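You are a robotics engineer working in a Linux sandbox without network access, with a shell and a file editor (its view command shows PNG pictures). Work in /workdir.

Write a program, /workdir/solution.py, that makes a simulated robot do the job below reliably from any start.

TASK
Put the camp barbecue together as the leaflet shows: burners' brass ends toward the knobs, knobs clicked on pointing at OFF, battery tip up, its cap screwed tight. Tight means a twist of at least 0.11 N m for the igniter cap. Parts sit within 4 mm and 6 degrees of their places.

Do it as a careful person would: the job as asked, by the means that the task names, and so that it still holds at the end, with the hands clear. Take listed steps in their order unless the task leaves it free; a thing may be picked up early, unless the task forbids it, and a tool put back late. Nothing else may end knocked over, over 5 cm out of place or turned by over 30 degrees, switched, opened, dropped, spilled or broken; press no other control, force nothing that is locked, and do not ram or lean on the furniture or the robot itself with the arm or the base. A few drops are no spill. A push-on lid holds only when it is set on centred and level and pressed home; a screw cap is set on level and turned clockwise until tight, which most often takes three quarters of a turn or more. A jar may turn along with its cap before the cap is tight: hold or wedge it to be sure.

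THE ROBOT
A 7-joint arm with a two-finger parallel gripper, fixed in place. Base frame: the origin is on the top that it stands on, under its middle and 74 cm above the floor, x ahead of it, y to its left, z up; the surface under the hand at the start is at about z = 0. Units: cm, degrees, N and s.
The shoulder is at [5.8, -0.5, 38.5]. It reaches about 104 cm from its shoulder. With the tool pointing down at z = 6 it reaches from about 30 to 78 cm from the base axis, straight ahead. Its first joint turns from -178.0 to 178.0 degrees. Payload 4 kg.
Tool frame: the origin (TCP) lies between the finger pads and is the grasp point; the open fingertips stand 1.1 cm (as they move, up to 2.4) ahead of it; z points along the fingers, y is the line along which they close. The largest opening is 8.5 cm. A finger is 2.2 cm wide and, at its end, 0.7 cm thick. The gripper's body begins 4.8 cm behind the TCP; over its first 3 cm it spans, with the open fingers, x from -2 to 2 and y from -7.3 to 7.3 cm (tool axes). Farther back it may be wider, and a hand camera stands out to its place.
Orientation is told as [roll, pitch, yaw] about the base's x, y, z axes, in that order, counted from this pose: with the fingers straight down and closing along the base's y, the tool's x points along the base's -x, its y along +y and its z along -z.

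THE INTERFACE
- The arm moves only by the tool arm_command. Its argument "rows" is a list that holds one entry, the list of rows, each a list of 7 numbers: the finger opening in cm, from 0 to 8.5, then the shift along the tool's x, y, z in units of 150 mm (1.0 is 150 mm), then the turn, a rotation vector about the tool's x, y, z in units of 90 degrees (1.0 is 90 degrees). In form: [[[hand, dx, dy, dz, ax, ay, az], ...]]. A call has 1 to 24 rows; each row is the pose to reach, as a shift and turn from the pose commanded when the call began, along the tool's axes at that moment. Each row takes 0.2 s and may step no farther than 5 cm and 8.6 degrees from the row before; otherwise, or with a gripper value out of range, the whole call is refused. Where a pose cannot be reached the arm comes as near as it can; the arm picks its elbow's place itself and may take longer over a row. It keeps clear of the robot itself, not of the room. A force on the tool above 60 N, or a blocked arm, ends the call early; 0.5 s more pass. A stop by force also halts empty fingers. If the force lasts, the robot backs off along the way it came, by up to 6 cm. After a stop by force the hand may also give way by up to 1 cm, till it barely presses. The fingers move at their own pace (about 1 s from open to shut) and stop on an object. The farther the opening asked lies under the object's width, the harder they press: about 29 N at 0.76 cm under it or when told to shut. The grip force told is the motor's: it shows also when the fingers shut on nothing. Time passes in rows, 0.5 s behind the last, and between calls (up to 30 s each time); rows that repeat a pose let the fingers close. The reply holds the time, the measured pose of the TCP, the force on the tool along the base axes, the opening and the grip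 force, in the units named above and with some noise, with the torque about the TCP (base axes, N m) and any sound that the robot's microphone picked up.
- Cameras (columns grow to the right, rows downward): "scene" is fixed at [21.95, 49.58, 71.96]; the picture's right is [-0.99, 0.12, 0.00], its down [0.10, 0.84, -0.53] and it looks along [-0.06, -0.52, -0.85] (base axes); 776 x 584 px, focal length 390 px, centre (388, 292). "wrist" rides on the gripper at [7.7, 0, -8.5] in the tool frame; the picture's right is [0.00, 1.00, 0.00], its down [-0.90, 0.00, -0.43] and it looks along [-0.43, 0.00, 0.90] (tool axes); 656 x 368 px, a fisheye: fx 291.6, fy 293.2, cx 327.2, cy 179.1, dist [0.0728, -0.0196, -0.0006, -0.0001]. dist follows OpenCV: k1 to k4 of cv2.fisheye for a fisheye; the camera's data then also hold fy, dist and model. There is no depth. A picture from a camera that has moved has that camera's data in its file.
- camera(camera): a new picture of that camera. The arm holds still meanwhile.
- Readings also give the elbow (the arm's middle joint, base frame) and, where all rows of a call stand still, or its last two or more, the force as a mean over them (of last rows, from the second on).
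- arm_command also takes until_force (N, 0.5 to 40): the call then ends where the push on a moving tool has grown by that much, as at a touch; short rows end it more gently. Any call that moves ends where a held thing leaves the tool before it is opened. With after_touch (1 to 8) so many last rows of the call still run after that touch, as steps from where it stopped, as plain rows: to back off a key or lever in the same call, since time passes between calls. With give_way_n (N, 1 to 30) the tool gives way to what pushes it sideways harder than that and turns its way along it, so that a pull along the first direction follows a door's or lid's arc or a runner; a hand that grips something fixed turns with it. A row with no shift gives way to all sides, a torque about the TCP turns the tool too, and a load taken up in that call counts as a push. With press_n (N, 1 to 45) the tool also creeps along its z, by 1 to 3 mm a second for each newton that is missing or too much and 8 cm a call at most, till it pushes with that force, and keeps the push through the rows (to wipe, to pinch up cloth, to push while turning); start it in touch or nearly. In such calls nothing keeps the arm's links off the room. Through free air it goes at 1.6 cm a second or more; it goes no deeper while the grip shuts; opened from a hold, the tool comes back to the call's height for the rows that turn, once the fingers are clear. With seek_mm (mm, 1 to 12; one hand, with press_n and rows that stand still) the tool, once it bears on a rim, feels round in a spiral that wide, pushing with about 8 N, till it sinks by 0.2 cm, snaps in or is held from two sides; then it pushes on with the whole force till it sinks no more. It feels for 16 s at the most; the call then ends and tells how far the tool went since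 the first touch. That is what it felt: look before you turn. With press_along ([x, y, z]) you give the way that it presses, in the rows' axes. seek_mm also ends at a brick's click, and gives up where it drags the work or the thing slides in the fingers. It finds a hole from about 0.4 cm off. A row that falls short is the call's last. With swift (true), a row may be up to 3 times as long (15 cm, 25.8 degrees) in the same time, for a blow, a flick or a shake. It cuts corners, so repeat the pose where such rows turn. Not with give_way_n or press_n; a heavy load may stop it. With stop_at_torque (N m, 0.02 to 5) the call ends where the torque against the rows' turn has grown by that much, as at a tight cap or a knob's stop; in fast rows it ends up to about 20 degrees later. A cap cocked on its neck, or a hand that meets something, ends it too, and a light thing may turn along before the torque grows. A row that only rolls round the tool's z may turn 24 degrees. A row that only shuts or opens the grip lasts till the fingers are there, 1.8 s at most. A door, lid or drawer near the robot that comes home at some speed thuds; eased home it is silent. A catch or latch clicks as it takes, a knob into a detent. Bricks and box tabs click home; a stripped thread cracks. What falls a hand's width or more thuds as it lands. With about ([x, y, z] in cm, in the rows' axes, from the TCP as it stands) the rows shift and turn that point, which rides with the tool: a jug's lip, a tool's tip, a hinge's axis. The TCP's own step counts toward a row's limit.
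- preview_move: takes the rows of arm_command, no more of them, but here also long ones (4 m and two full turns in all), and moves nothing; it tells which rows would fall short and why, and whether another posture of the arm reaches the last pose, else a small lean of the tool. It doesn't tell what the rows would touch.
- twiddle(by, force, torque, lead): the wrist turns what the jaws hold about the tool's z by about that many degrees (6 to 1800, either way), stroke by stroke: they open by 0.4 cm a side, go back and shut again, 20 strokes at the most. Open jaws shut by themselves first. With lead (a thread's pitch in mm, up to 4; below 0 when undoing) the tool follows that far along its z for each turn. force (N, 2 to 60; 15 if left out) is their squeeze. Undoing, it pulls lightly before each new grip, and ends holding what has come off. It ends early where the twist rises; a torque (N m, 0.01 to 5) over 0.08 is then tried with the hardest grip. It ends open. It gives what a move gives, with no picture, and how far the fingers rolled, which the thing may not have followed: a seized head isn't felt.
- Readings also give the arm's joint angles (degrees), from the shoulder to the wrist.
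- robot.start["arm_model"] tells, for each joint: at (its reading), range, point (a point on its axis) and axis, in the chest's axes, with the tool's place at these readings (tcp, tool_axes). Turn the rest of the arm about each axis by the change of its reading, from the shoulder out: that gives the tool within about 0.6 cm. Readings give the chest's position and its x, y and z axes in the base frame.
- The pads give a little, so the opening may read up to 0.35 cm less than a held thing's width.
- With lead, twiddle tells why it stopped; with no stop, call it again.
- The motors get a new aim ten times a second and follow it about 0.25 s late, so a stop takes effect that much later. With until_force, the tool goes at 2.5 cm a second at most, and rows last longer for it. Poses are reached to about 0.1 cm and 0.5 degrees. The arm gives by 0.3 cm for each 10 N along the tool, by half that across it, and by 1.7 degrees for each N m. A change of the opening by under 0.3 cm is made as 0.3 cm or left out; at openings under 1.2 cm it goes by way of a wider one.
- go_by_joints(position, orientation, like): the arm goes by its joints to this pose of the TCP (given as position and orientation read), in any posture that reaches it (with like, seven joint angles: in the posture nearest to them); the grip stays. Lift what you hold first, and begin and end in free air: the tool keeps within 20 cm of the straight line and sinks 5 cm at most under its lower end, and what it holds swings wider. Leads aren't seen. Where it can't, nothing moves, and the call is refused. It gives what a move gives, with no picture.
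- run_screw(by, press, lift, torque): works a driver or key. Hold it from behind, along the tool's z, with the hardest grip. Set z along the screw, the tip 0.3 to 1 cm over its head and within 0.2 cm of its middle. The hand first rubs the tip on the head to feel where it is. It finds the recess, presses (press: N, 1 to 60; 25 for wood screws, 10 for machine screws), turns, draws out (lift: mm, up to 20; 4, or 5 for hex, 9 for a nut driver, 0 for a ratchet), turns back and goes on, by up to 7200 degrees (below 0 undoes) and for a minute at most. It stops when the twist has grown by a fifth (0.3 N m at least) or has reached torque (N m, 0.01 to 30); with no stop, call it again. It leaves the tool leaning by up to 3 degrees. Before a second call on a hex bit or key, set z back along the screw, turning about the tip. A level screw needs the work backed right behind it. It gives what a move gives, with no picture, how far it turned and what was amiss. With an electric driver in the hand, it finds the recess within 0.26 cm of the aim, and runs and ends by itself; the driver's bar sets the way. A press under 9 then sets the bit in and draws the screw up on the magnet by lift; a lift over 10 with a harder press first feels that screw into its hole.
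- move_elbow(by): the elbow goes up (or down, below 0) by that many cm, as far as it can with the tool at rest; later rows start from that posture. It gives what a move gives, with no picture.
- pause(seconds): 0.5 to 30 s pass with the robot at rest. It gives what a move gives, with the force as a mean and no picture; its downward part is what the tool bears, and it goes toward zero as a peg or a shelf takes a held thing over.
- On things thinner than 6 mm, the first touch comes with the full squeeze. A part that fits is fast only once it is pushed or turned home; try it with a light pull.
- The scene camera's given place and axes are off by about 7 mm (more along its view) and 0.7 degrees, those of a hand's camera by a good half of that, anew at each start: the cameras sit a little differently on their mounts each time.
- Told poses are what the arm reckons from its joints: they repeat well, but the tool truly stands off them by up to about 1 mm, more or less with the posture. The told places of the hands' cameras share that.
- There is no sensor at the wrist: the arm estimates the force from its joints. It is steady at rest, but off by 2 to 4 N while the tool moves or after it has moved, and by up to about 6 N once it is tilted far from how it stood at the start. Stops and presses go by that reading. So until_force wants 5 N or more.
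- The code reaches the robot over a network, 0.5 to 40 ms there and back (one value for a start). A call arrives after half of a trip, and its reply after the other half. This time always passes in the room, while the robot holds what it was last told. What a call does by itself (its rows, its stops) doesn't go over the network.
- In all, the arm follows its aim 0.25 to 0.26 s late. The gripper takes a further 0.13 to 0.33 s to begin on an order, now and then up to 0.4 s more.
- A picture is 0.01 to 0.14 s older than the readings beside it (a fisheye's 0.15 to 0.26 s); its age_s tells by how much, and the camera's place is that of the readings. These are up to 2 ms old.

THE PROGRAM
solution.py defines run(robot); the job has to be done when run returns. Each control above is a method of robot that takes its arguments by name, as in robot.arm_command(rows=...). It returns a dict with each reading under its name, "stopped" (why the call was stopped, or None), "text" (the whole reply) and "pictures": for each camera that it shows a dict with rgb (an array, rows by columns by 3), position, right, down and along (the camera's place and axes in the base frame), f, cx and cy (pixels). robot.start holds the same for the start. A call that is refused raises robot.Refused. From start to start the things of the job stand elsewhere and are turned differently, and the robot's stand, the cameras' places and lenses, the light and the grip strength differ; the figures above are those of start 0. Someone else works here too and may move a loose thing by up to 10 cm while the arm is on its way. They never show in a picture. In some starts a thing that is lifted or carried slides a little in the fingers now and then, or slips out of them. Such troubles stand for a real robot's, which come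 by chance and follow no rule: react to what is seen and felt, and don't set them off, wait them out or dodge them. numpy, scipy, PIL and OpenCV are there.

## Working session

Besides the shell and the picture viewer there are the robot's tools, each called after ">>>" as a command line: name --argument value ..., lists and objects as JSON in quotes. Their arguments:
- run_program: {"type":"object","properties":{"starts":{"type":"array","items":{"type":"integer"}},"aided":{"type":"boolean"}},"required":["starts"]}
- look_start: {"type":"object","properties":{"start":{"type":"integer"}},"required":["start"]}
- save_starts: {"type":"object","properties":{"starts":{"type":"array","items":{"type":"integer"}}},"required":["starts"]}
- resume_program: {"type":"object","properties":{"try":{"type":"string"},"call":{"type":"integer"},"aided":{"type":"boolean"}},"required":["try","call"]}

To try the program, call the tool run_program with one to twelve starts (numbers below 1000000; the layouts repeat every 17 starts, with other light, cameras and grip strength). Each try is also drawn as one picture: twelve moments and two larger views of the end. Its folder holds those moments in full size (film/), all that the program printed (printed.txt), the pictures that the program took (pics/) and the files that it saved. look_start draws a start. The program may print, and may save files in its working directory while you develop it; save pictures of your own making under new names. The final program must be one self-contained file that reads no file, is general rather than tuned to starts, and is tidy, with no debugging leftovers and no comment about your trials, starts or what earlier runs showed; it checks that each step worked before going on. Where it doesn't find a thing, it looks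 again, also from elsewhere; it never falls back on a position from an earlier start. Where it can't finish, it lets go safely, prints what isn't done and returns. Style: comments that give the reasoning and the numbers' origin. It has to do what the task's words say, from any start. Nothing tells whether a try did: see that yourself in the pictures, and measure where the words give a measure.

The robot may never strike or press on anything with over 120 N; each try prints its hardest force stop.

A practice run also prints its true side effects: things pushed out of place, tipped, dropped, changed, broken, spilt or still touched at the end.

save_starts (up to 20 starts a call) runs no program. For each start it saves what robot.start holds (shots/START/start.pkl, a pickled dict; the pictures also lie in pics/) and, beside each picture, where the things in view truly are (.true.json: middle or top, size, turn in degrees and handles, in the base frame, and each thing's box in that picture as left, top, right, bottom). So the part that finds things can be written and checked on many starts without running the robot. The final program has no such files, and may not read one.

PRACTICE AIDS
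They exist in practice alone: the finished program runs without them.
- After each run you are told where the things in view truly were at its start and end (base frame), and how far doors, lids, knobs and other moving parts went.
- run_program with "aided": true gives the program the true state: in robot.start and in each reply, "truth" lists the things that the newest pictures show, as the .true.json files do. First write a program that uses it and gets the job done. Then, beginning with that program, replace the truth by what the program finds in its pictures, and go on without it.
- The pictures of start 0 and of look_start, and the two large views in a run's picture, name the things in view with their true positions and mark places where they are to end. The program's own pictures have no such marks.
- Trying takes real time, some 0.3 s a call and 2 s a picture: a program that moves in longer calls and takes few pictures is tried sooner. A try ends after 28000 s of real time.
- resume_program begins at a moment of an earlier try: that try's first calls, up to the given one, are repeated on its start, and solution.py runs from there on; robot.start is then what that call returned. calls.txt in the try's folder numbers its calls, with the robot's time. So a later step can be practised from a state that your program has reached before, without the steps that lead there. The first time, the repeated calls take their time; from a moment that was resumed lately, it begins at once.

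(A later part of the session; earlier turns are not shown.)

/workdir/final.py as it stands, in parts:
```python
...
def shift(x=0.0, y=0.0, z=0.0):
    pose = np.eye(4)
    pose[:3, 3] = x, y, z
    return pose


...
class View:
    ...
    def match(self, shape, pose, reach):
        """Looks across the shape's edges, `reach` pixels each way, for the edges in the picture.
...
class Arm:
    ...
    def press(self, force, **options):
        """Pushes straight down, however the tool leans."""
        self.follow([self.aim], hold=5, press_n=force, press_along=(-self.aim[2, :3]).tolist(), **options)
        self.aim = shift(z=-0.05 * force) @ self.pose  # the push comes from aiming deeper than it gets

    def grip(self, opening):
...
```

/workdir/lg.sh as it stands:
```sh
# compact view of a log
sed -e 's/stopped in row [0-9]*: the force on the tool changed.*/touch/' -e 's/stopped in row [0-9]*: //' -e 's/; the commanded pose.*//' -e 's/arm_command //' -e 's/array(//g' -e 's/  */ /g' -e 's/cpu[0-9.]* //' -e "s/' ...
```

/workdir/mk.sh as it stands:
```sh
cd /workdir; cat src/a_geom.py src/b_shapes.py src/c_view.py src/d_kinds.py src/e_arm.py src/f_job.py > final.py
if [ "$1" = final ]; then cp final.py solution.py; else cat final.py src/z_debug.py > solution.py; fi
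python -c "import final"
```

```bash
cd /workdir; grep -E '^(44[3-9]|45[0-1]) ' runs/033_start129/err.txt | cut -c1-150; echo; grep -E '^(56[7-9]|57[0-5]) ' runs/033_start130/err.txt | cut -c1-150; echo; grep -A2 'follow press' runs/033*/err.txt runs/032*/err.txt| grep let_go | grep follow | cut -c1-120; grep -h press_n runs/03[23]*/log.txt | cut -c1-150
```

```text
443 follow settle [-0.1 -0.1 -0.1] err [-0.03  0.02 -0.06] [0.2 0.1 0.2] [-28  43 -23 100  24  42  35] 807.9 
444 follow descend [ 0.  0. -1.] err [0. 0. 0.] [0. 0. 0.] [-27  44 -23 101  24  41  35] 810.0 T
445 follow descend [-0.  0.  0.] err [0. 0. 0.] [0. 0. 0.] [-27  44 -23 101  24  41  35] 811.1 T
446 follow press [-0.1  0.  -0.2] err [0. 0. 0.] [-0. -0.  0.] [-27  43 -22 103  25  37  34] 819.8 T
447 grip let_go [0. 0. 0.] err [-0.03  0.03  1.08] [-0.2 -0.4 -0. ] [-26  42 -21 104  25  36  33] 820.9 
449 rest withdraw [0. 0. 0.] err [ 0.    0.05 -0.05] [0.1 0.1 0.1] [-28  39 -24 103  23  41  35] 824.2 
450 grip let_go [0. 0. 0.] err [ 0.    0.05 -0.05] [0.1 0.1 0.1] [-28  39 -24 103  23  41  35] 825.3 
451 follow let_go [-0.1  0.   3.5] err [ 0.05 -0.06 -0.01] [-0.  0.  0.] [-29  35 -25 101  21  46  37] 826.6 

567 follow settle [0.  0.1 0. ] err [ 0.08  0.02 -0.02] [-0.1 -0.3  0.1] [ -8  46 -21  93  21  45  22] 997.1 
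568 follow descend [ 0.  -0.  -0.5] err [0. 0. 0.] [ 0. -0.  0.] [ -8  46 -20  93  21  44  22] 998.7 T
569 follow descend [0. 0. 0.] err [0. 0. 0.] [-0.  0. -0.] [ -8  46 -20  93  21  44  22] 999.9 T
570 follow press [-0.  0. -1.] err [0. 0. 0.] [ 0. -0.  0.] [ -8  47 -20  94  22  43  22] 1003.3 T
571 grip let_go [0. 0. 0.] err [0.   0.   1.09] [ 0.   0.1 -0. ] [ -8  47 -20  94  22  43  22] 1004.5 
573 rest withdraw [0. 0. 0.] err [-0.01  0.   -0.05] [ 0. -0.  0.] [ -8  44 -21  92  20  48  23] 1007.8 
574 grip let_go [0. 0. 0.] err [-0.01  0.   -0.05] [ 0. -0.  0.] [ -8  44 -21  92  20  48  23] 1008.8 
575 follow let_go [-0.   0.   3.5] err [-0.   -0.01  0.05] [-0.  0.  0.] [ -9  41 -22  91  19  52  25] 1010.1 

runs/033_start127/err.txt-443 follow let_go [ 0.  -0.   3.5] err [ 0.   -0.07 -0.07] [ 0.1 -0.1 -0.1] [ -6  47 -18  88  
runs/033_start127/err.txt-471 follow let_go [ 0.  -0.   3.5] err [ 0.05 -0.01  0.01] [-0.  0. -0.] [  0  43 -17  96  16 
runs/033_start127/err.txt-501 follow let_go [-0.5 -0.5  3.4] err [ 0.11 -0.04  0.16] [-0.1 -0.1 -0. ] [ 19  34   8 116 -
runs/033_start128/err.txt-555 follow let_go [0.  0.  3.5] err [ 0.08 -0.02  0.08] [ 0.  -0.1 -0.1] [-15  48 -24  87  24 
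runs/033_start128/err.txt-582 follow let_go [-0.  -0.   3.5] err [-0.01 -0.04  0.18] [ 0.1  0.1 -0.1] [-11  43 -24  97  
runs/033_start128/err.txt-611 follow let_go [-0.8 -0.   3.4] err [-0.02  0.05  0.26] [-0.3  0.6 -0.1] [  8  33  -5 121  
runs/033_start129/err.txt-517 follow let_go [-0.   0.   3.5] err [-0.01 -0.01  0.03] [-0.  0. -0.] [-15  36 -10 111  11 
runs/033_start129/err.txt-547 follow let_go [-0.  -0.   3.5] err [-0.03 -0.02  0.15] [-0.4  0.2 -0.5] [  11   31   16  1
runs/033_start130/err.txt-543 follow let_go [ 0.  -0.   3.5] err [ 0.01 -0.07 -0.05] [-0.  -0.1 -0. ] [-13  50 -22  83  
runs/033_start130/err.txt-642 follow let_go [0.  0.  3.5] err [ 0.   -0.05  0.09] [ 0.1 -0.1  0. ] [ -4  41 -22 101  22 
       441 arm_command {'press_n': 22} [58.52, 4.56, 13.55] 1.19 snap  
       469 arm_command {'press_n': 22} [54.05, 9.27, 13.49] 1.19 snap  
       499 arm_command {'press_n': 22} [49.43, 13.82, 13.73] 1.19 snap  
       553 arm_command {'press_n': 22} [58.88, -0.92, 13.5] 1.2 snap  
       580 arm_command {'press_n': 22} [54.13, 3.55, 13.48] 1.2 snap  
       609 arm_command {'press_n': 22} [49.11, 7.94, 12.62] 3.39 snap  
       446 arm_command {'press_n': 22, 'seek_mm': 5} [51.6, -9.94, 14.18] 1.21 snap stopped in row 6: it sank and bears again, or is held from two sid
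       515 arm_command {'press_n': 22} [47.23, -5.2, 13.49] 1.21 snap  
       545 arm_command {'press_n': 22} [42.73, -0.5, 13.5] 1.21 snap  
       541 arm_command {'press_n': 22} [60.74, -0.44, 13.53] 1.19 snap  
       570 arm_command {'press_n': 22, 'seek_mm': 5} [56.18, 4.18, 13.52] 1.19 snap stopped in row 6: it sank and bears again, or is held from two sid
       640 arm_command {'press_n': 22} [51.56, 8.75, 13.48] 1.19 snap  
```

```bash
cd /workdir; python - <<'E'
p='src/e_arm.py'; s=open(p).read()
s=s.replace("""        self.aim = shift(z=-0.05 * force) @ self.pose  # the push comes from aiming deeper than it gets
""","""        if not self.reply["stopped"]:  # the tool goes on pushing, by aiming deeper than it gets
            self.aim = shift(z=-0.05 * force) @ self.pose
""")
open(p,'w').write(s)
E
sh mk.sh; cat final.py src/z_debug.py src/x_drop.py > solution.py
```

```text
(no output)
```

>>> run_program --starts '[131,132,133,134]' --aided true

```text
start 131: the program ran to its end; ended at 3947 s after 2272 calls; force stops 0; side effects: none; picture: runs/034_start131/film.png
truly, at the start (base frame, cm): camp barbecue middle [41.1, -4.9, 5.5], turned 137.0 degrees; burner tube middle [32.6, 17.2, 0.8], turned 134.0 degrees; burner tube middle [31.7, 22.9, 0.8], turned 138.0 degrees; burner tube middle [28.2, 27.7, 0.8], turned 122.0 degrees; flame guard middle [22.6, 32.0, 1.1], turned 137.0 degrees; flame guard middle [13.0, 35.7, 1.1], turned 138.0 degrees; flame guard middle [4.7, 44.7, 1.1], turned -49.0 degrees; griddle plate middle [67.1, -13.2, 1.1], turned 134.0 degrees; grill grate middle [73.8, -22.1, 0.6], turned 135.0 degrees; grill grate middle [80.1, -39.6, 0.6], turned 101.0 degrees; igniter battery middle [18.4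, -6.1, 2.5], turned -68.0 degrees; gas knob middle [63.8, -2.6, 1.4], turned 114.0 degrees; gas knob middle [57.9, 2.8, 1.4], turned 149.0 degrees; gas knob middle [49.4, 12.6, 1.4], turned 46.0 degrees; igniter cap middle [55.1, 10.2, 1.5], turned 114.0 degrees; battery block middle [23.0, 9.6, 1.1], turned 135.0 degrees
truly, at the end (base frame, cm): 
0+ 1+ 2FAIL 3+ 6+ 8+ 9FAIL 10FAIL 11+ 12+

start 132: the program ran to its end; ended at 3414 s after 1707 calls; force stops 0; side effects: none; picture: runs/034_start132/film.png
truly, at the start (base frame, cm): camp barbecue middle [37.7, -6.3, 5.5], turned 134.0 degrees; burner tube middle [39.8, 28.8, 0.8], turned 43.0 degrees; burner tube middle [31.8, 21.7, 0.8], turned -56.0 degrees; burner tube middle [24.5, 23.4, 0.8], turned 137.0 degrees; flame guard middle [16.9, 24.4, 1.1], turned 137.0 degrees; flame guard middle [9.1, 30.8, 1.1], turned 123.0 degrees; flame guard middle [5.1, 41.5, 1.1], turned -31.0 degrees; griddle plate middle [64.3, -13.7, 1.1], turned 130.0 degrees; grill grate middle [74.1, -21.4, 0.6], turned 144.0 degrees; grill grate middle [87.7, -38.0, 0.6], turned -96.0 degrees; igniter battery middle [18.8, 13.2, 2.5], turned 147.0 degrees; gas knob middle [58.9, -2.9, 1.4], turned 167.0 degrees; gas knob middle [57.2, 7.4, 1.4], turned -37.0 degrees; gas knob middle [53.5, 2.7, 1.4], turned -47.0 degrees; igniter cap middle [45.8, 13.2, 1.5], turned 155.0 degrees; leaflet middle [56.8, -50.3, 13.3], turned 135.0 degrees
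truly, at the end (base frame, cm): camp barbecue middle [37.7, -6.3, 5.5], turned 134.0 degrees; burner tube middle [39.6, 28.8, 0.8], turned 42.0 degrees; burner tube middle [44.4, -15.1, 7.2], turned -59.0 degrees; burner tube middle [38.6, -15.0, 5.5], turned 179.0 degrees; flame guard middle [16.9, 24.4, 1.1], turned 137.0 degrees; flame guard middle [9.1, 30.8, 1.1], turned 123.0 degrees; flame guard middle [5.1, 41.5, 1.1], turned -31.0 degrees; griddle plate middle [64.3, -13.7, 1.1], turned 130.0 degrees; grill grate middle [74.1, -21.4, 0.6], turned 144.0 degrees; grill grate middle [87.7, -38.0, 0.6], turned -96.0 degrees; igniter battery middle [18.8, 13.2, 2.5], turned 147.0 degrees; gas knob middle [58.9, -2.9, 1.4], turned 167.0 degrees; gas knob middle [57.2, 7.4, 1.4], turned -37.0 degrees; gas knob middle [53.5, 2.7, 1.4], turned -47.0 degrees; igniter cap middle [45.8, 13.2, 1.5], turned 155.0 degrees; battery block middle [23.0, 9.6, 1.1], turned 135.0 degrees
0FAIL

start 133: the program crashed; ended at 2707 s after 1483 calls; force stops 0; side effects: none; picture: runs/034_start133/film.png
truly, at the start (base frame, cm): camp barbecue middle [38.9, -6.2, 5.5], turned 135.0 degrees; burner tube middle [33.9, 17.8, 0.8], turned 138.0 degrees; burner tube middle [33.0, 23.8, 0.8], turned 135.0 degrees; burner tube middle [27.4, 27.6, 0.8], turned 128.0 degrees; flame guard middle [19.2, 28.6, 1.1], turned 135.0 degrees; flame guard middle [15.4, 35.2, 1.1], turned 129.0 degrees; flame guard middle [-0.2, 37.8, 1.1], turned 80.0 degrees; griddle plate middle [66.5, -11.1, 1.1], turned 136.0 degrees; grill grate middle [69.5, -27.5, 0.6], turned 141.0 degrees; grill grate middle [90.0, -35.1, 0.6], turned -155.0 degrees; igniter battery middle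 [16.8, -8.1, 2.5], turned -163.0 degrees; gas knob middle [57.4, 0.2, 1.4], turned -104.0 degrees; gas knob middle [56.1, 10.9, 1.4], turned -135.0 degrees; gas knob middle [52.5, 15.3, 1.4], turned 52.0 degrees; igniter cap middle [45.7, 14.5, 1.5], turned 145.0 degrees
truly, at the end (base frame, cm): camp barbecue middle [38.9, -6.2, 5.5], turned 135.0 degrees; flame guard middle [36.3, -8.7, 7.7], turned 135.0 degrees; flame guard middle [30.0, -2.4, 7.7], turned 134.0 degrees; griddle plate middle [42.8, -15.1, 10.3], turned 134.0 degrees; grill grate middle [36.3, -8.7, 9.8], turned 135.0 degrees; grill grate middle [30.0, -2.2, 9.8], turned 135.0 degrees; gas knob middle [57.4, 0.2, 1.4], turned -104.0 degrees; gas knob middle [53.0, -6.9, 11.2], turned 134.0 degrees; gas knob middle [50.4, 13.5, 1.3], turned 60.0 degrees; igniter cap middle [38.4, 7.8, 11.2], turned 9.0 degrees
Traceback (most recent call last):
  File "solution.py", line 1673, in run
    job.withdraw(); sys.stdout.write(' '.join(RES) + '\n')
    ~~~~~~~~~~~~^^
  File "solution.py", line 1611, in g
    try: r = f(s, *a, **k)
             ~^^^^^^^^^^^^
  File "solution.py", line 1489, in withdraw
    self.let_go(min(max(arm.width + 0.8, 1.3), WIDEST))
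    ~~~~~~~~~~~^^^^^^^^^^^^^^^^^^^^^^^^^^^^^^^^^^^^^^^^
  File "solution.py", line 1464, in let_go
    arm.follow([back], step=1)
    ~~~~~~~~~~^^^^^^^^^^^^^^^^
  File "solution.py", line 1638, in g
    a0 = s.aim; r = f(s, *a, **k)
                    ~^^^^^^^^^^^^
  File "solution.py", line 921, in follow
    raise Setback(stopped or "the arm fell short of its aim")
<run_path>.Setback: the arm fell short of its aim

start 134: the program ran to its end; ended at 1468 s after 833 calls; force stops 0; side effects: none; picture: runs/034_start134/film.png
truly, at the start (base frame, cm): camp barbecue middle [46.4, 1.8, 5.5], turned 136.0 degrees; burner tube middle [42.6, 26.5, 0.8], turned 137.0 degrees; burner tube middle [37.5, 28.8, 0.8], turned 131.0 degrees; burner tube middle [33.6, 32.1, 0.8], turned 131.0 degrees; flame guard middle [29.2, 36.6, 1.1], turned 134.0 degrees; flame guard middle [23.8, 42.7, 1.1], turned -30.0 degrees; flame guard middle [12.5, 48.9, 1.1], turned 111.0 degrees; griddle plate middle [72.0, -5.7, 1.1], turned 136.0 degrees; grill grate middle [75.6, -19.0, 0.6], turned 135.0 degrees; grill grate middle [89.9, -31.8, 0.6], turned 3.0 degrees; igniter battery middle [21.4, -1.6, 2.5], turned -177.0 degrees; gas knob middle [69.0, 7.7, 1.4], turned 131.0 degrees; gas knob middle [63.3, 10.9, 1.4], turned 17.0 degrees; gas knob middle [58.7, 16.6, 1.4], turned 83.0 degrees; igniter cap middle [51.1, 23.8, 1.5], turned 98.0 degrees; battery block middle [30.1, 16.6, 1.1], turned 135.0 degrees
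truly, at the end (base frame, cm): camp barbecue middle [46.4, 1.8, 5.5], turned 136.0 degrees; burner tube middle [37.5, 5.6, 5.2], turned 136.0 degrees; burner tube middle [50.5, -7.0, 5.2], turned 135.0 degrees; burner tube middle [44.0, -0.9, 5.2], turned 136.0 degrees; flame guard middle [50.4, -7.1, 7.7], turned 135.0 degrees; flame guard middle [44.0, -0.8, 7.7], turned -44.0 degrees; flame guard middle [39.8, 5.4, 7.6], turned -162.0 degrees; griddle plate middle [72.0, -5.7, 1.1], turned 136.0 degrees; grill grate middle [75.6, -19.0, 0.6], turned 135.0 degrees; grill grate middle [89.9, -31.8, 0.6], turned 3.0 degrees; igniter battery middle [21.4, -1.6, 2.5], turned -177.0 degrees; gas knob middle [69.0, 7.7, 1.4], turned 131.0 degrees; gas knob middle [63.3, 10.9, 1.4], turned 17.0 degrees; gas knob middle [58.7, 16.6, 1.4], turned 83.0 degrees; igniter cap middle [51.1, 23.8, 1.5], turned 98.0 degrees; battery block middle [30.1, 16.6, 1.1], turned 135.0 degrees
1+ 2+ 3+ 5FAIL
```

```bash
cd /workdir; cat > lr.sh <<'E'
# recovery view of a log: only what follows a DROP up to its RESULT
sh lg.sh $1 ${2:-190} | awk '/^DROP/{p=1} p{print} /^RESULT/{p=0}' | grep -v -E 'fit (measure_barb|track_b|check_s|measure_held)|confirms|measure_barbecue #|withdraw #|truth v|dropped on purpose' 
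E
sh lr.sh runs/034_start131 | head -150
```

```text
DROP 1 burner [-25.5 2.5 13.5] 200
 201 {} [55.35, -27.01, 16.24] 4.72 thud 
 survey #243 t434 burne[ 25.7 -17.2 -0.7] [-42.4 21.3 6. ] MISSING ['burner'] leads [(0, [-26.0, 2.0]), (np.int64(1), [-28.0, 8.0])]
 HUNT #259 v54 n4 burner at [-26. 2. 8.] sure 0.61 [-27.8 7.8 0.7] tilt 180 | true off 0.2 tilt 180 
 HUNT #273 v58 n4 burner at [-28. 8. 1.] sure 0.57 [-27.8 7.7 0.7] tilt 174 | true off 0.2 tilt 180 
 plan #273 t502 ('burner', [ 25.7, -17.2, -0.7]), 'w2.2 at[0. 0.] yaw90 pitch0 lean0 rest0 cost0.0 room0.8', [0. , 0. , 4.4, 0. , 0. , 0. ]))
 remeasure #280 t524 v59 true [-0.01 -0.03] 0.5 t0
 descend #285 t529 -0.04 [1.0, 1.0, 0.6]
 take #287 t533 2.2 36.4
 descend #297 t549 -0.02 [0.6, -0.5, 1.7]
 check_seat #304 t557 ===== 2
RESULT 1 burner True 150
DROP 3 flame guard [ 18.1 -20.8 13.5] 717
 718 {} [39.93, 20.21, 15.94] 6.92 thud 
 survey #760 t1391 flame[ 48.5 -13.3 1.2] flame[ 60.7 -14.1 174.2] [-42.4 21.3 6. ] MISSING ['flame guard'] leads [(0, [18.0, -21.0]), (np.int64(1), [17.0, -21.0])]
 HUNT #775 v178 n4 flame guard at [ 18. -21. 8.] sure 0.49 [ 17.3 -20.8 0.9] tilt 0 None
 HUNT #790 v182 n4 flame guard at [ 17. -21. 1.] sure 0.42 [ 17.3 -20.9 0.9] tilt 0 None
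 plan #790 t1457 ('flame guard', [ 17.3, -20.9, -1.5]), 'w4.4 at[0. 0.] yaw90 pitch0 lean0 rest0 cost0.0 room0.8', [-9. , 0. , 6.6, 0. , 0. , 0. ]))
 remeasure #796 t1473 None
 descend #801 t1478 -0.05 [0.7, -0.5, 0.3]
 take #803 t1483 4.4 36.5
 descend #813 t1499 0.16 [0.0, 0.9, 1.2]
 check_seat #820 t1507 ===== 4
RESULT 3 flame guard True 156
DROP 6 griddle [-19.8 -7.3 13.5] 899
 survey #940 t1701 [-42.1 21.6 6. ] MISSING ['griddle'] leads [(0, [-20.0, -7.0]), (np.int64(1), [-23.0, -9.0]), (np.int64(2), [-56.0, -8.0])]
 HUNT #955 v207 n4 griddle at [-20. -7. 8.] sure 0.58 [-23.1 -8.9 1. ] tilt 1 None
 HUNT #970 v211 n4 griddle at [-23. -9. 1.] sure 0.64 [-23.1 -8.9 1. ] tilt 0 None
 plan #970 t1764 ('griddle', [ -23.1, -8.9, -157.3]), 'w0.3 at[4.2 0. ] yaw90 pitch0 lean0 rest0 cost0.0 room0.8', [-9. , 0. , 9.2, 0. , 0. , 0. ]))
 remeasure #975 t1777 None
 descend #980 t1783 -0.02 [-0.3, 0.9, 1.8]
 take #982 t1786 0.36 33.7
 descend #992 t1803 -0.09 [0.5, 0.7, -5.0]
 check_seat #999 t1812 ===== 7
RESULT 6 griddle True 114
DROP 9 battery [10.4 -3.6 13.5] 1195
 survey #1239 t2208 [-42.4 21.3 8. ] MISSING ['battery'] leads [(0, [10.0, -3.0]), (np.int64(2), [51.0, 31.0]), (np.int64(2), [51.0, 27.0]), (np.int64(2), [62.0, 29.0]), (np.int64(2), [54.0,
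 HUNT #1254 v263 n4 battery at [10. -3. 8.] sure 0.29 [ 9.8 -2.1 11. ] tilt 91 None
 HUNT #1264 v265 n2 battery at [62. 29. 2.] sure 0.19 [73.7 25.5 0.4] tilt 92 None
!! SETBACK take_stock 1268 there is no free way [-18.3 18.66 18.23] 8.53 [59. 20. 18.]
!! SETBACK measure_barbecue 1271 there is no free way [-19.27 19.37 21.51] 8.53 [60. 20. 22.]
 survey #1312 t2334 [-42.4 21.6 8. ] MISSING ['battery'] leads [(np.int64(2), [54.0, 16.0]), (np.int64(2), [53.0, 22.0]), (np.int64(2), [59.0, 26.0]), (np.int64(2), [55.0, 28.0]), (np.int64(
!! SETBACK take_stock 1318 there is no free way [-17.17 20.35 18.22] 8.53 [60. 18. 18.]
 survey #1359 t2414 [-42.4 21.3 8. ] MISSING ['battery'] leads [(np.int64(2), [54.0, 22.0]), (np.int64(2), [59.0, 26.0]), (np.int64(2), [55.0, 27.0]), (np.int64(2), [48.0, 27.0]), (np.int64(
!! SETBACK take_stock 1365 there is no free way [-18.07 18.54 18.2 ] 8.53 [59. 20. 18.]
!! SETBACK measure_barbecue 1368 there is no free way [-19.06 19.3 21.5 ] 8.53 [60. 20. 22.]
 survey #1408 t2498 [-42.4 21.6 6. ] MISSING ['battery'] leads [(np.int64(2), [59.0, 26.0]), (np.int64(2), [55.0, 27.0]), (np.int64(2), [48.0, 27.0]), (np.int64(2), [70.0, 32.0]), (np.int64(
 HUNT #1418 v303 n2 battery at [59. 26. 2.] sure 0.20 [57.5 14.1 15.9] tilt 105 None
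!! SETBACK take_stock 1418 there is no free way [-22.01 21.81 18.23] 8.53 [64. 20. 18.]
RESULT 9 battery False 236
DROP 10 igniter cap [ 10.2 -13.1 13.5] 1474
 survey #1518 t2678 [-42.4 21.6 8. ] MISSING ['igniter cap'] leads [(0, [10.0, -13.0])]
 HUNT #1533 v330 n4 igniter cap at [ 10. -13. 8.] sure 0.71 [ 10.2 -13.1 11.6] tilt 1 None
 HUNT #1547 v334 n4 igniter cap at [ 10. -13. 12.] sure 0.71 [ 10.3 -13.1 11.7] tilt 1 None
 plan #1547 t2734 ('igniter cap', [ 10.3, -13. , -121.6]), 'w2.96 at[0. 0.] yaw-0 pitch0 lean1 rest0 cost0.0 room0.8', [ 10.3, -13. , 10.3, 0. , 0. , 90. ]))
 descend #1556 t2752 0.03 [-0.2, 0.7, 2.3]
 1558 {uf: 15} [40.14, 9.13, 13.53] 2.95 touch
!! SETBACK take 1558 something is in the hand's way [40.14 9.13 13.53] 2.95 [ 10. -13. 14.]
 descend #1563 t2768 0.05 [-1.6, 0.2, 2.3]
 survey #1604 t2826 [-42.4 21.6 6. ] MISSING ['igniter cap'] leads [(0, [10.0, -13.0])]
 HUNT #1619 v349 n4 igniter cap at [ 10. -13. 8.] sure 0.71 [ 10.3 -13.1 11.6] tilt 1 None
 HUNT #1634 v353 n4 igniter cap at [ 10. -13. 12.] sure 0.71 [ 10.3 -13.1 11.7] tilt 1 None
 plan #1634 t2885 ('igniter cap', [ 10.3, -13.1, -126.9]), 'w2.96 at[0. 0.] yaw60 pitch0 lean1 rest0 cost0.0 room0.8', [ 10.3, -13. , 10.3, 0. , 0. , 30. ]))
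 descend #1643 t2902 -0.02 [0.7, 0.4, 1.4]
 1645 {uf: 15} [39.98, 9.14, 13.48] 2.95 touch
!! SETBACK take 1645 something is in the hand's way [39.98 9.14 13.48] 2.95 [ 10. -13. 13.]
 descend #1650 t2917 0.16 [-0.3, -1.7, 1.4]
 survey #1691 t2973 [-42.1 21.6 6. ] MISSING ['igniter cap'] leads [(0, [10.0, -13.0])]
 HUNT #1706 v368 n4 igniter cap at [ 10. -13. 8.] sure 0.72 [ 10.4 -13. 11.5] tilt 0 None
 HUNT #1721 v372 n4 igniter cap at [ 10. -13. 12.] sure 0.75 [ 10.4 -13. 11.5] tilt 1 None
 plan #1721 t3033 ('igniter cap', [ 10.4, -12.9, -132. ]), 'w2.96 at[0. 0.] yaw-150 pitch0 lean1 rest0 cost0.0 room0.8', [ 10.3, -13. , 10.3, -0. , -0. , -120. ]))
 descend #1730 t3053 -0.04 [0.0, 1.0, 1.3]
 1732 {uf: 15} [39.9, 9.12, 13.28] 2.95 touch
!! SETBACK take 1732 something is in the hand's way [39.9 9.12 13.28] 2.95 [ 10. -13. 13.]
 descend #1737 t3068 -0.03 [-0.1, 1.0, 1.9]
 survey #1777 t3126 [-42.1 21.6 6. ] MISSING ['igniter cap'] leads [(0, [10.0, -13.0])]
 HUNT #1792 v387 n4 igniter cap at [ 10. -13. 8.] sure 0.73 [ 10.4 -12.9 11.5] tilt 1 None
 plan #1792 t3155 ('igniter cap', [ 10.4, -12.9, -49.4]), 'w2.96 at[0. 0.] yaw180 pitch0 lean1 rest0 cost0.0 room0.7', [ 10.3, -13. , 10.3, -0. , -0. , -90. ]))
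 descend #1800 t3175 -0.0 [1.2, 0.9, 1.1]
 1802 {uf: 15} [39.8, 9.08, 13.3] 3.0 touch
!! SETBACK take 1802 something is in the hand's way [39.8 9.08 13.3 ] 3.0 [ 10. -13. 13.]
 descend #1807 t3190 0.02 [-1.1, 0.5, 1.4]
 survey #1848 t3249 [-42.1 21.6 6. ] MISSING ['igniter cap'] leads [(0, [10.0, -13.0])]
 HUNT #1863 v402 n4 igniter cap at [ 10. -13. 8.] sure 0.72 [ 10.3 -13. 11.5] tilt 1 None
 plan #1863 t3279 ('igniter cap', [ 10.4, -12.9, -141.6]), 'w2.96 at[0. 0.] yaw120 pitch0 lean1 rest0 cost0.0 room0.7', [ 10.3, -13. , 10.3, 0. , 0. , -30. ]))
 descend #1871 t3296 -0.05 [0.3, 0.6, 2.2]
 1873 {uf: 15} [39.76, 9.16, 13.27] 3.0 touch
!! SETBACK take 1873 something is in the hand's way [39.76 9.16 13.27] 3.0 [ 10. -13. 13.]
 descend #1878 t3312 -0.05 [0.7, 1.0, 1.7]
 survey #1918 t3367 [-42.4 21.6 6. ] MISSING ['igniter cap'] leads [(0, [10.0, -13.0])]
 HUNT #1933 v417 n4 igniter cap at [ 10. -13. 8.] sure 0.69 [ 10.3 -13. 11.6] tilt 1 None
 HUNT #1948 v421 n4 igniter cap at [ 10. -13. 12.] sure 0.72 [ 10.3 -13. 11.6] tilt 1 None
 plan #1948 t3424 ('igniter cap', [ 10.3, -13. , -79.1]), 'w2.96 at[0. 0.] yaw90 pitch0 lean1 rest0 cost0.0 room0.8', [ 10.3, -13. , 10.3, 0. , 0. , 0. ]))
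 descend #1956 t3442 0.01 [0.3, 2.0, 0.9]
 1958 {uf: 15} [39.75, 9.16, 13.41] 3.0 touch
!! SETBACK take 1958 something is in the hand's way [39.75 9.16 13.41] 3.0 [ 10. -13. 13.]
RESULT 10 igniter cap False 537
DROP 11 knob [ -7.6 -20.7 10.5] 2020
 2021 {} [57.86, 2.76, 14.25] 3.68 thud 
 survey #2063 t3601 knob[-15.5 -20.7 -25.2] knob[ 5.4 -22.3 -89.6] [-42.1 22. 6. ] MISSING ['knob'] leads [(0, [-8.0, -21.0]), (np.int64(1), [-8.0, -21.0]), (np.int64(2), [49.0, 34.0]), (np.
 HUNT #2078 v448 n4 knob at [ -8. -21. 8.] sure 0.47 [ -7.6 -20.7 1.2] tilt 180 None
 HUNT #2094 v452 n4 knob at [ -8. -21. 1.] sure 0.59 [ -7.6 -20.7 1.4] tilt 0 None
 plan #2094 t3664 ('knob', [-15.5, -20.7, -25.2]), 'w1.2 at[0. 0.] yaw90 pitch0 lean0 rest0 cost0.0 room0.8', [-10.5, -13. , 9.8, 0. , 0. , 0. ]))
 remeasure #2100 t3680 None
 descend #2105 t3686 -0.01 [1.8, 1.4, 0.2]
 take #2107 t3689 1.2 37.2
 descend #2115 t3699 0.01 [0.5, 1.5, 1.9]
 2116 {'press_n': 22} [54.91, -4.91, 13.49] 1.2 snap 
 check_seat #2123 t3710 ===== 12
RESULT 11 knob True 157
DROP 12 knob [ -7.5 -20.7 10.5] 2136
 2137 {} [58.17, 3.3, 14.4] 3.68 thud 
 survey #2180 t3795 knob[ 5.4 -22.3 -91.8] [-42.1 22. 6. ] MISSING ['knob'] leads [(0, [-7.0, -21.0]), (np.int64(1), [-7.0, -21.0]), (np.int64(2), [49.0, 35.0]), (np.int64(2), [63.0, 34.0]),
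 HUNT #2196 v471 n4 knob at [ -7. -21. 8.] sure 0.58 [ -7.5 -20.7 1.3] tilt 1 None
 HUNT #2211 v475 n4 knob at [ -7. -21. 1.] sure 0.59 [ -7.5 -20.7 1.3] tilt 0 None
 plan #2211 t3857 ('knob', [ -7.5, -20.7, 6.3]), 'w1.2 at[ 0. -0.6] yaw-90 pitch24 lean24 rest0 cost0.2 room0.8', [ -4. , -13. , 9.8, 0. , 0. , 0. ]))
 remeasure #2217 t3870 None
 descend #2222 t3876 0.04 [-1.0, 2.5, 0.3]
 take #2224 t3880 1.2 36.8
 descend #2232 t3890 0.06 [-0.5, 1.2, 1.1]
 2233 {'press_n': 22} [50.48, -0.12, 13.77] 1.2 snap 
 check_seat #2240 t3900 ===== 13
RESULT 12 knob True 117
```

```bash
cd /workdir; cat > lr.sh <<'E'
# recovery view of a log: lines with call numbers from $2 to $3
sh lg.sh $1 ${4:-170} | awk -v a=${2:-0} -v b=${3:-99999} '{ if (match($0, /#[0-9]+/)) n = substr($0, RSTART+1, RLENGTH-1)+0; if (n>=a && n<=b) print }' | grep -v -E 'fit (measure_barb|track_b|check_s|measure_held)|confirms|measure_barbecue #|withdraw #|truth v|dropped on purpose' | sed -e 's/np.int64//g'
E
sh lr.sh runs/034_start131 304 717
```

```text
 check_seat #304 t557 ===== 2
RESULT 1 burner True 150
 plan #304 t557 None
 plan #304 t557 None
!! SETBACK rearrange 304 there is no room for the fingers at the burner [38.59 -7.44 20.98] 8.53 [ 0. 0. 21.]
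 survey #344 t617 [-42.4 21.6 8. ] MISSING ['burner'] leads [(0, [-28.0, 8.0]), ((1), [-28.0, 8.0]), ((2), [70.0, -31.0])]
 HUNT #358 v76 n4 burner at [-28. 8. 1.] sure 0.56 [-27.7 8. 0.8] tilt 175 | true off 0.1 tilt 180 
 plan #358 t651 None
 plan #358 t651 ('burner', [-27.7, 8. , -4.3]), 'w2.2 at[-0. 0.9] yaw-90 pitch140 lean40 rest1 cost2.9 room0.8', [-10.7, 25.3, 13.3]))
 descend #365 t672 0.04 [-0.3, -2.4, 1.3]
 take #367 t677 2.24 36.9
 369 {} [28.52, -34.62, 34.79] 2.24 the arm was blocked
!! SETBACK rearrange 369 the arm was blocked
 descend #375 t703 0.06 [1.7, -0.9, 2.8]
 survey #415 t763 [-42.4 21.6 6. ] MISSING ['burner'] leads [(0, [-28.0, 8.0]), ((1), [-28.0, 8.0]), ((2), [68.0, -32.0])]
 HUNT #430 v91 n4 burner at [-28. 8. 1.] sure 0.54 [-27.7 8. 0.9] tilt 174 | true off 0.2 tilt 180 
 plan #430 t800 None
 plan #430 t800 ('burner', [-27.7, 8.1, -5.7]), 'w2.2 at[-0. -2.1] yaw-90 pitch140 lean40 rest1 cost3.0 room0.7', [-10.7, 25.3, 13.3]))
 descend #437 t821 -0.02 [0.5, -1.6, 0.1]
 take #439 t825 2.24 37.0
 442 {} [28.36, -34.72, 33.6] 2.24 the arm was blocked
!! SETBACK rearrange 442 the arm was blocked
 descend #448 t854 0.01 [0.8, -0.4, 2.1]
 survey #489 t913 [-42.4 21.6 6. ] MISSING ['burner'] leads [(0, [-28.0, 8.0]), ((1), [-28.0, 8.0]), ((2), [-67.0, -44.0])]
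 HUNT #503 v106 n4 burner at [-28. 8. 1.] sure 0.57 [-27.9 8. 0.8] tilt 172 None
 plan #503 t946 None
 plan #503 t946 None
!! SETBACK rearrange 503 there is no room for the fingers at the burner [ 47.77 -30.08 18.02] 8.48 [-22. 10. 18.]
 survey #541 t1008 [-42.4 21.3 6. ] MISSING ['burner'] leads [(0, [-28.0, 8.0]), ((1), [-28.0, 8.0]), ((2), [-60.0, -37.0]), ((2), [-35.0, -30.0])
 HUNT #555 v121 n4 burner at [-28. 8. 1.] sure 0.56 [-28. 7.9 0.7] tilt 179 None
 plan #555 t1040 None
 plan #555 t1040 None
!! SETBACK rearrange 555 there is no room for the fingers at the burner [ 47.89 -29.93 18. ] 8.48 [-22. 10. 18.]
 survey #594 t1102 [-42.4 21.3 6. ] MISSING ['burner'] leads [(0, [-28.0, 8.0]), ((1), [-28.0, 8.0]), ((2), [-67.0, -34.0])]
 HUNT #608 v136 n4 burner at [-28. 8. 1.] sure 0.57 [-28. 7.9 0.7] tilt 173 None
 plan #608 t1136 None
 plan #608 t1136 None
!! SETBACK rearrange 608 there is no room for the fingers at the burner [ 47.79 -30.02 18.02] 8.48 [-22. 10. 18.]
 survey #647 t1198 [-42.4 21.6 6. ] MISSING ['burner'] leads [(0, [-28.0, 8.0]), ((1), [-28.0, 8.0]), ((2), [70.0, -32.0])]
 HUNT #661 v151 n4 burner at [-28. 8. 1.] sure 0.56 [-27.9 7.9 0.8] tilt 174 None
 plan #661 t1229 None
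 plan #661 t1229 None
!! SETBACK rearrange 661 there is no room for the fingers at the burner [ 47.83 -29.96 18.01] 8.48 [-22. 10. 18.]
RESULT 2 burner False 357
 survey #703 t1293 flame[ 39. -17.3 0.5] flame[ 48.4 -13.4 1.1] flame[ 60.6 -14.1 174. ] [-42.4 21.3 6. ] MISSING [] leads []
 plan #703 t1293 ('flame guard', [ 39. , -17.3, 0.5]), 'w4.4 at[0. 0.] yaw90 pitch0 lean0 rest0 cost0.0 room0.8', [-9. , 0. , 6.6, 0. , 0. , 0. ]))
 remeasure #709 t1314 None
 descend #714 t1319 0.05 [0.2, 0.7, 0.8]
 take #716 t1323 4.4 36.1
DROP 3 flame guard [ 18.1 -20.8 13.5] 717
 718 {} [39.93, 20.21, 15.94] 6.92 thud 
```

```bash
cd /workdir; sh lr.sh runs/034_start132 | head -70
```

```text
 survey #36 t48 burne[ 24.4 -18.4 169.6] burne[ 30.7 -14.6 3.3] burne[ 23.9 -29.4 -91.7] [-45. 13.4 0. ] MISSING [] leads []
 plan #36 t48 ('burner', [ 24.4, -18.4, 169.6]), 'w2.2 at[0. 0.] yaw90 pitch0 lean0 rest0 cost0.0 room0.8', [-9. , 0. , 4.5, 0. , 6. , 0. ]))
 remeasure #43 t74 v12 true [ 0.08 -0.15] 0.9 t0
 descend #48 t80 0.01 [0.4, 0.5, -0.3]
 take #50 t83 2.2 41.8
DROP 0 burner [-7.3 -7.1 13.6] 52
 survey #94 t153 burne[ 30.9 -14.3 3.1] burne[ 24.1 -29. -91.2] [-45. 13. -0.] MISSING ['burner'] leads [(0, [-7.0, -7.0])]
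 HUNT #109 v27 n4 burner at [-7. -7. 8.] sure 0.28 [-11.1 -3.1 6.5] tilt 141 | true off 1.1 tilt 149 [-10.7 -2.6 7.4]
 HUNT #124 v31 n4 burner at [-17. -17. 8.] sure 0.14 [-15.3 -6.5 16.1] tilt 76 | true off 10.6 tilt 149 [-10.7 -2.6 7.4]
 HUNT #140 v35 n4 burner at [ -3. -21. 8.] sure 0.10 [ -8.4 -32.6 0.6] tilt 131 | true off 30.9 tilt 149 [-10.7 -2.6 7.4]
 HUNT #156 v39 n4 burner at [ 6. -10. 8.] sure 0.17 [22.6 -8. 11.4] tilt 148 | true off 14.8 tilt 0 [ 30.8 -14.1 0.8]
 HUNT #172 v43 n4 burner at [2. 3. 8.] sure 0.35 [-11.1 -2.5 7.1] tilt 149 | true off 0.5 tilt 149 
 HUNT #187 v47 n4 burner at [-11. -3. 7.] sure 0.35 [-10.7 -2.4 7.5] tilt 155 | true off 0.2 tilt 149 
 HUNT #204 v51 n4 burner at [-11. -2. 8.] sure 0.35 [-10.7 -2.4 7.5] tilt 155 | true off 0.2 tilt 149 
 HUNT #221 v55 n4 burner at [-11. 6. 8.] sure 0.39 [-10.9 -2.8 7.1] tilt 148 | true off 0.4 tilt 149 
 HUNT #237 v59 n4 burner at [-11. -3. 7.] sure 0.35 [-10.7 -2.4 7.5] tilt 154 | true off 0.2 tilt 149 
 HUNT #253 v63 n4 burner at [-11. -2. 8.] sure 0.35 [-10.7 -2.4 7.5] tilt 155 | true off 0.3 tilt 149 
 HUNT #268 v67 n4 burner at [-21. -4. 8.] sure 0.22 [-10.4 -2.4 7.8] tilt 154 | true off 0.6 tilt 149 [-10.7 -2.6 7.4]
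 HUNT #284 v71 n4 burner at [-7. -7. 8.] sure 0.30 [-10.8 -2.6 7.1] tilt 149 | true off 0.3 tilt 149 
 plan #284 t579 ('burner', [ 30.9, -14.3, 3.1]), 'w2.2 at[0. 0.] yaw90 pitch0 lean0 rest0 cost0.0 room0.8', [-9. , 0. , 4.5, 0. , 6. , 0. ]))
 remeasure #290 t598 v72 true [0.11 0.1 ] 0.8 t0
 descend #295 t604 0.04 [0.9, -0.8, -1.3]
 297 {uf: 15} [24.6, 23.36, 5.35] 0.0 the held thing left the tool
!! SETBACK take 297 the held thing left the tool
 survey #338 t670 burne[ 24. -29.3 -90.8] [-45. 13. 2.] MISSING ['burner', 'burner'] leads [(0, [31.0, -14.0]), ((1), [30.0, -14.0])]
 HUNT #352 v87 n4 burner at [ 31. -14. 3.] sure 0.40 [ 30.3 -14.3 0.4] tilt 2 | true off 0.5 tilt 0 
 HUNT #369 v91 n4 burner at [ 30. -14. 0.] sure 0.41 [ 30.3 -14.3 0.4] tilt 1 | true off 0.5 tilt 0 
 HUNT #383 v95 n4 burner at [ 30. -14. 0.] sure 0.41 [ 30.3 -14.3 0.4] tilt 1 | true off 0.5 tilt 0 
 HUNT #397 v99 n4 burner at [ 30. -14. 1.] sure 0.42 [ 30.3 -14.3 0.4] tilt 4 | true off 0.5 tilt 0 
 HUNT #411 v103 n4 burner at [ 30. -14. 0.] sure 0.40 [ 30.3 -14.3 0.4] tilt 4 | true off 0.5 tilt 0 [ 30.3 -14.1 0.8]
 HUNT #425 v107 n4 burner at [ 30. -14. 0.] sure 0.41 [ 30.3 -14.3 0.4] tilt 2 | true off 0.4 tilt 0 
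 HUNT #441 v111 n4 burner at [ 21. -24. 3.] sure 0.41 [ 30.5 -14.3 0.4] tilt 0 | true off 0.5 tilt 0 
 HUNT #455 v115 n4 burner at [ 31. -14. 0.] sure 0.41 [ 30.3 -14.3 0.4] tilt 1 | true off 0.4 tilt 0 
 HUNT #469 v119 n4 burner at [ 30. -14. 0.] sure 0.48 [ 30.3 -14.3 0.5] tilt 0 | true off 0.4 tilt 0 
 HUNT #484 v123 n4 burner at [ 35. -28. 3.] sure 0.22 [ 25.5 -29.7 3.1] tilt 114 | true off 2.7 tilt 0 [ 24.3 -29. 0.8]
 HUNT #498 v127 n4 burner at [ 44. -17. 3.] sure 0.26 [ 31.5 -15.4 3.6] tilt 72 | true off 3.4 tilt 0 [ 30.3 -14.1 0.8]
 HUNT #513 v131 n4 burner at [40. -4. 3.] sure 0.23 [ 33.6 -11.6 6. ] tilt 138 | true off 6.6 tilt 0 [ 30.3 -14.1 0.8]
 HUNT #524 v134 n3 burner at [27. -1. 3.] sure 0.29 [ 30.5 -14.3 2.4] tilt 84 | true off 1.6 tilt 0 [ 30.3 -14.1 0.8]
 HUNT #543 v138 n4 burner at [ 17. -11. 3.] sure 0.21 [ 29.1 -12.9 3.9] tilt 74 | true off 3.5 tilt 0 [ 30.3 -14.1 0.8]
 HUNT #557 v142 n4 burner at [ 31. -14. 3.] sure 0.19 [ 30.8 -14.2 1.9] tilt 64 | true off 1.2 tilt 0 [ 30.3 -14.1 0.8]
 plan #557 t1163 ('burner', [ 24. , -29.3, -90.8]), 'w2.2 at[0. 0.] yaw90 pitch0 lean0 rest0 cost0.0 room0.8', [-9. , 0. , 4.5, 0. , 6. , 0. ]))
 remeasure #564 t1186 v143 true [ 0.01 -0. ] 1.2 t0
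 descend #569 t1191 0.05 [-0.1, 0.7, -1.6]
 take #571 t1195 2.2 41.6
 581 {uf: 7} [41.06, -14.87, 9.62] 2.2 touch
 582 {uf: 7} [41.04, -14.89, 9.61] 2.2 touch
 descend #582 t1214 2.39 [-3.3, 2.0, -0.6]
 591 {uf: 7} [41.12, -14.85, 9.64] 2.2 touch
 592 {uf: 7} [41.09, -14.87, 9.61] 2.2 touch
 descend #592 t1226 2.38 [-3.2, 2.0, -0.1]
 601 {uf: 7} [40.9, -14.98, 9.52] 2.2 touch
 602 {uf: 7} [40.89, -15.0, 9.57] 2.2 touch
 descend #602 t1238 2.35 [-2.6, 1.9, 0.0]
 611 {uf: 7} [41.24, -14.77, 9.74] 2.2 touch
 612 {uf: 7} [41.25, -14.77, 9.74] 2.2 touch
 descend #612 t1250 2.52 [-3.0, 2.4, 0.6]
 621 {uf: 7} [41.12, -14.81, 9.65] 2.2 touch
 622 {uf: 7} [41.09, -14.81, 9.63] 2.2 touch
 descend #622 t1262 2.39 [-1.3, -0.1, -0.9]
 631 {uf: 7} [41.14, -14.91, 9.7] 2.2 touch
 632 {uf: 7} [41.12, -14.86, 9.65] 2.2 touch
 descend #632 t1274 2.43 [-1.0, 1.1, -1.2]
 640 {uf: 7} [41.01, -15.2, 10.46] 2.2 touch
 641 {uf: 7} [40.93, -15.2, 10.21] 2.2 touch
 descend #641 t1286 2.99 [-0.2, -0.9, -2.7]
 650 {uf: 7} [41.49, -14.78, 9.86] 2.2 touch
 651 {uf: 7} [41.5, -14.8, 9.88] 2.2 touch
 descend #651 t1297 2.71 [-0.6, 0.6, -0.2]
!! SETBACK install 652 the burner does not go into its seat [ 41.49 -14.78 15.66] 2.2 [-9. -0. 16.]
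 descend #660 t1320 0.29 [0.1, 0.7, -0.8]
```

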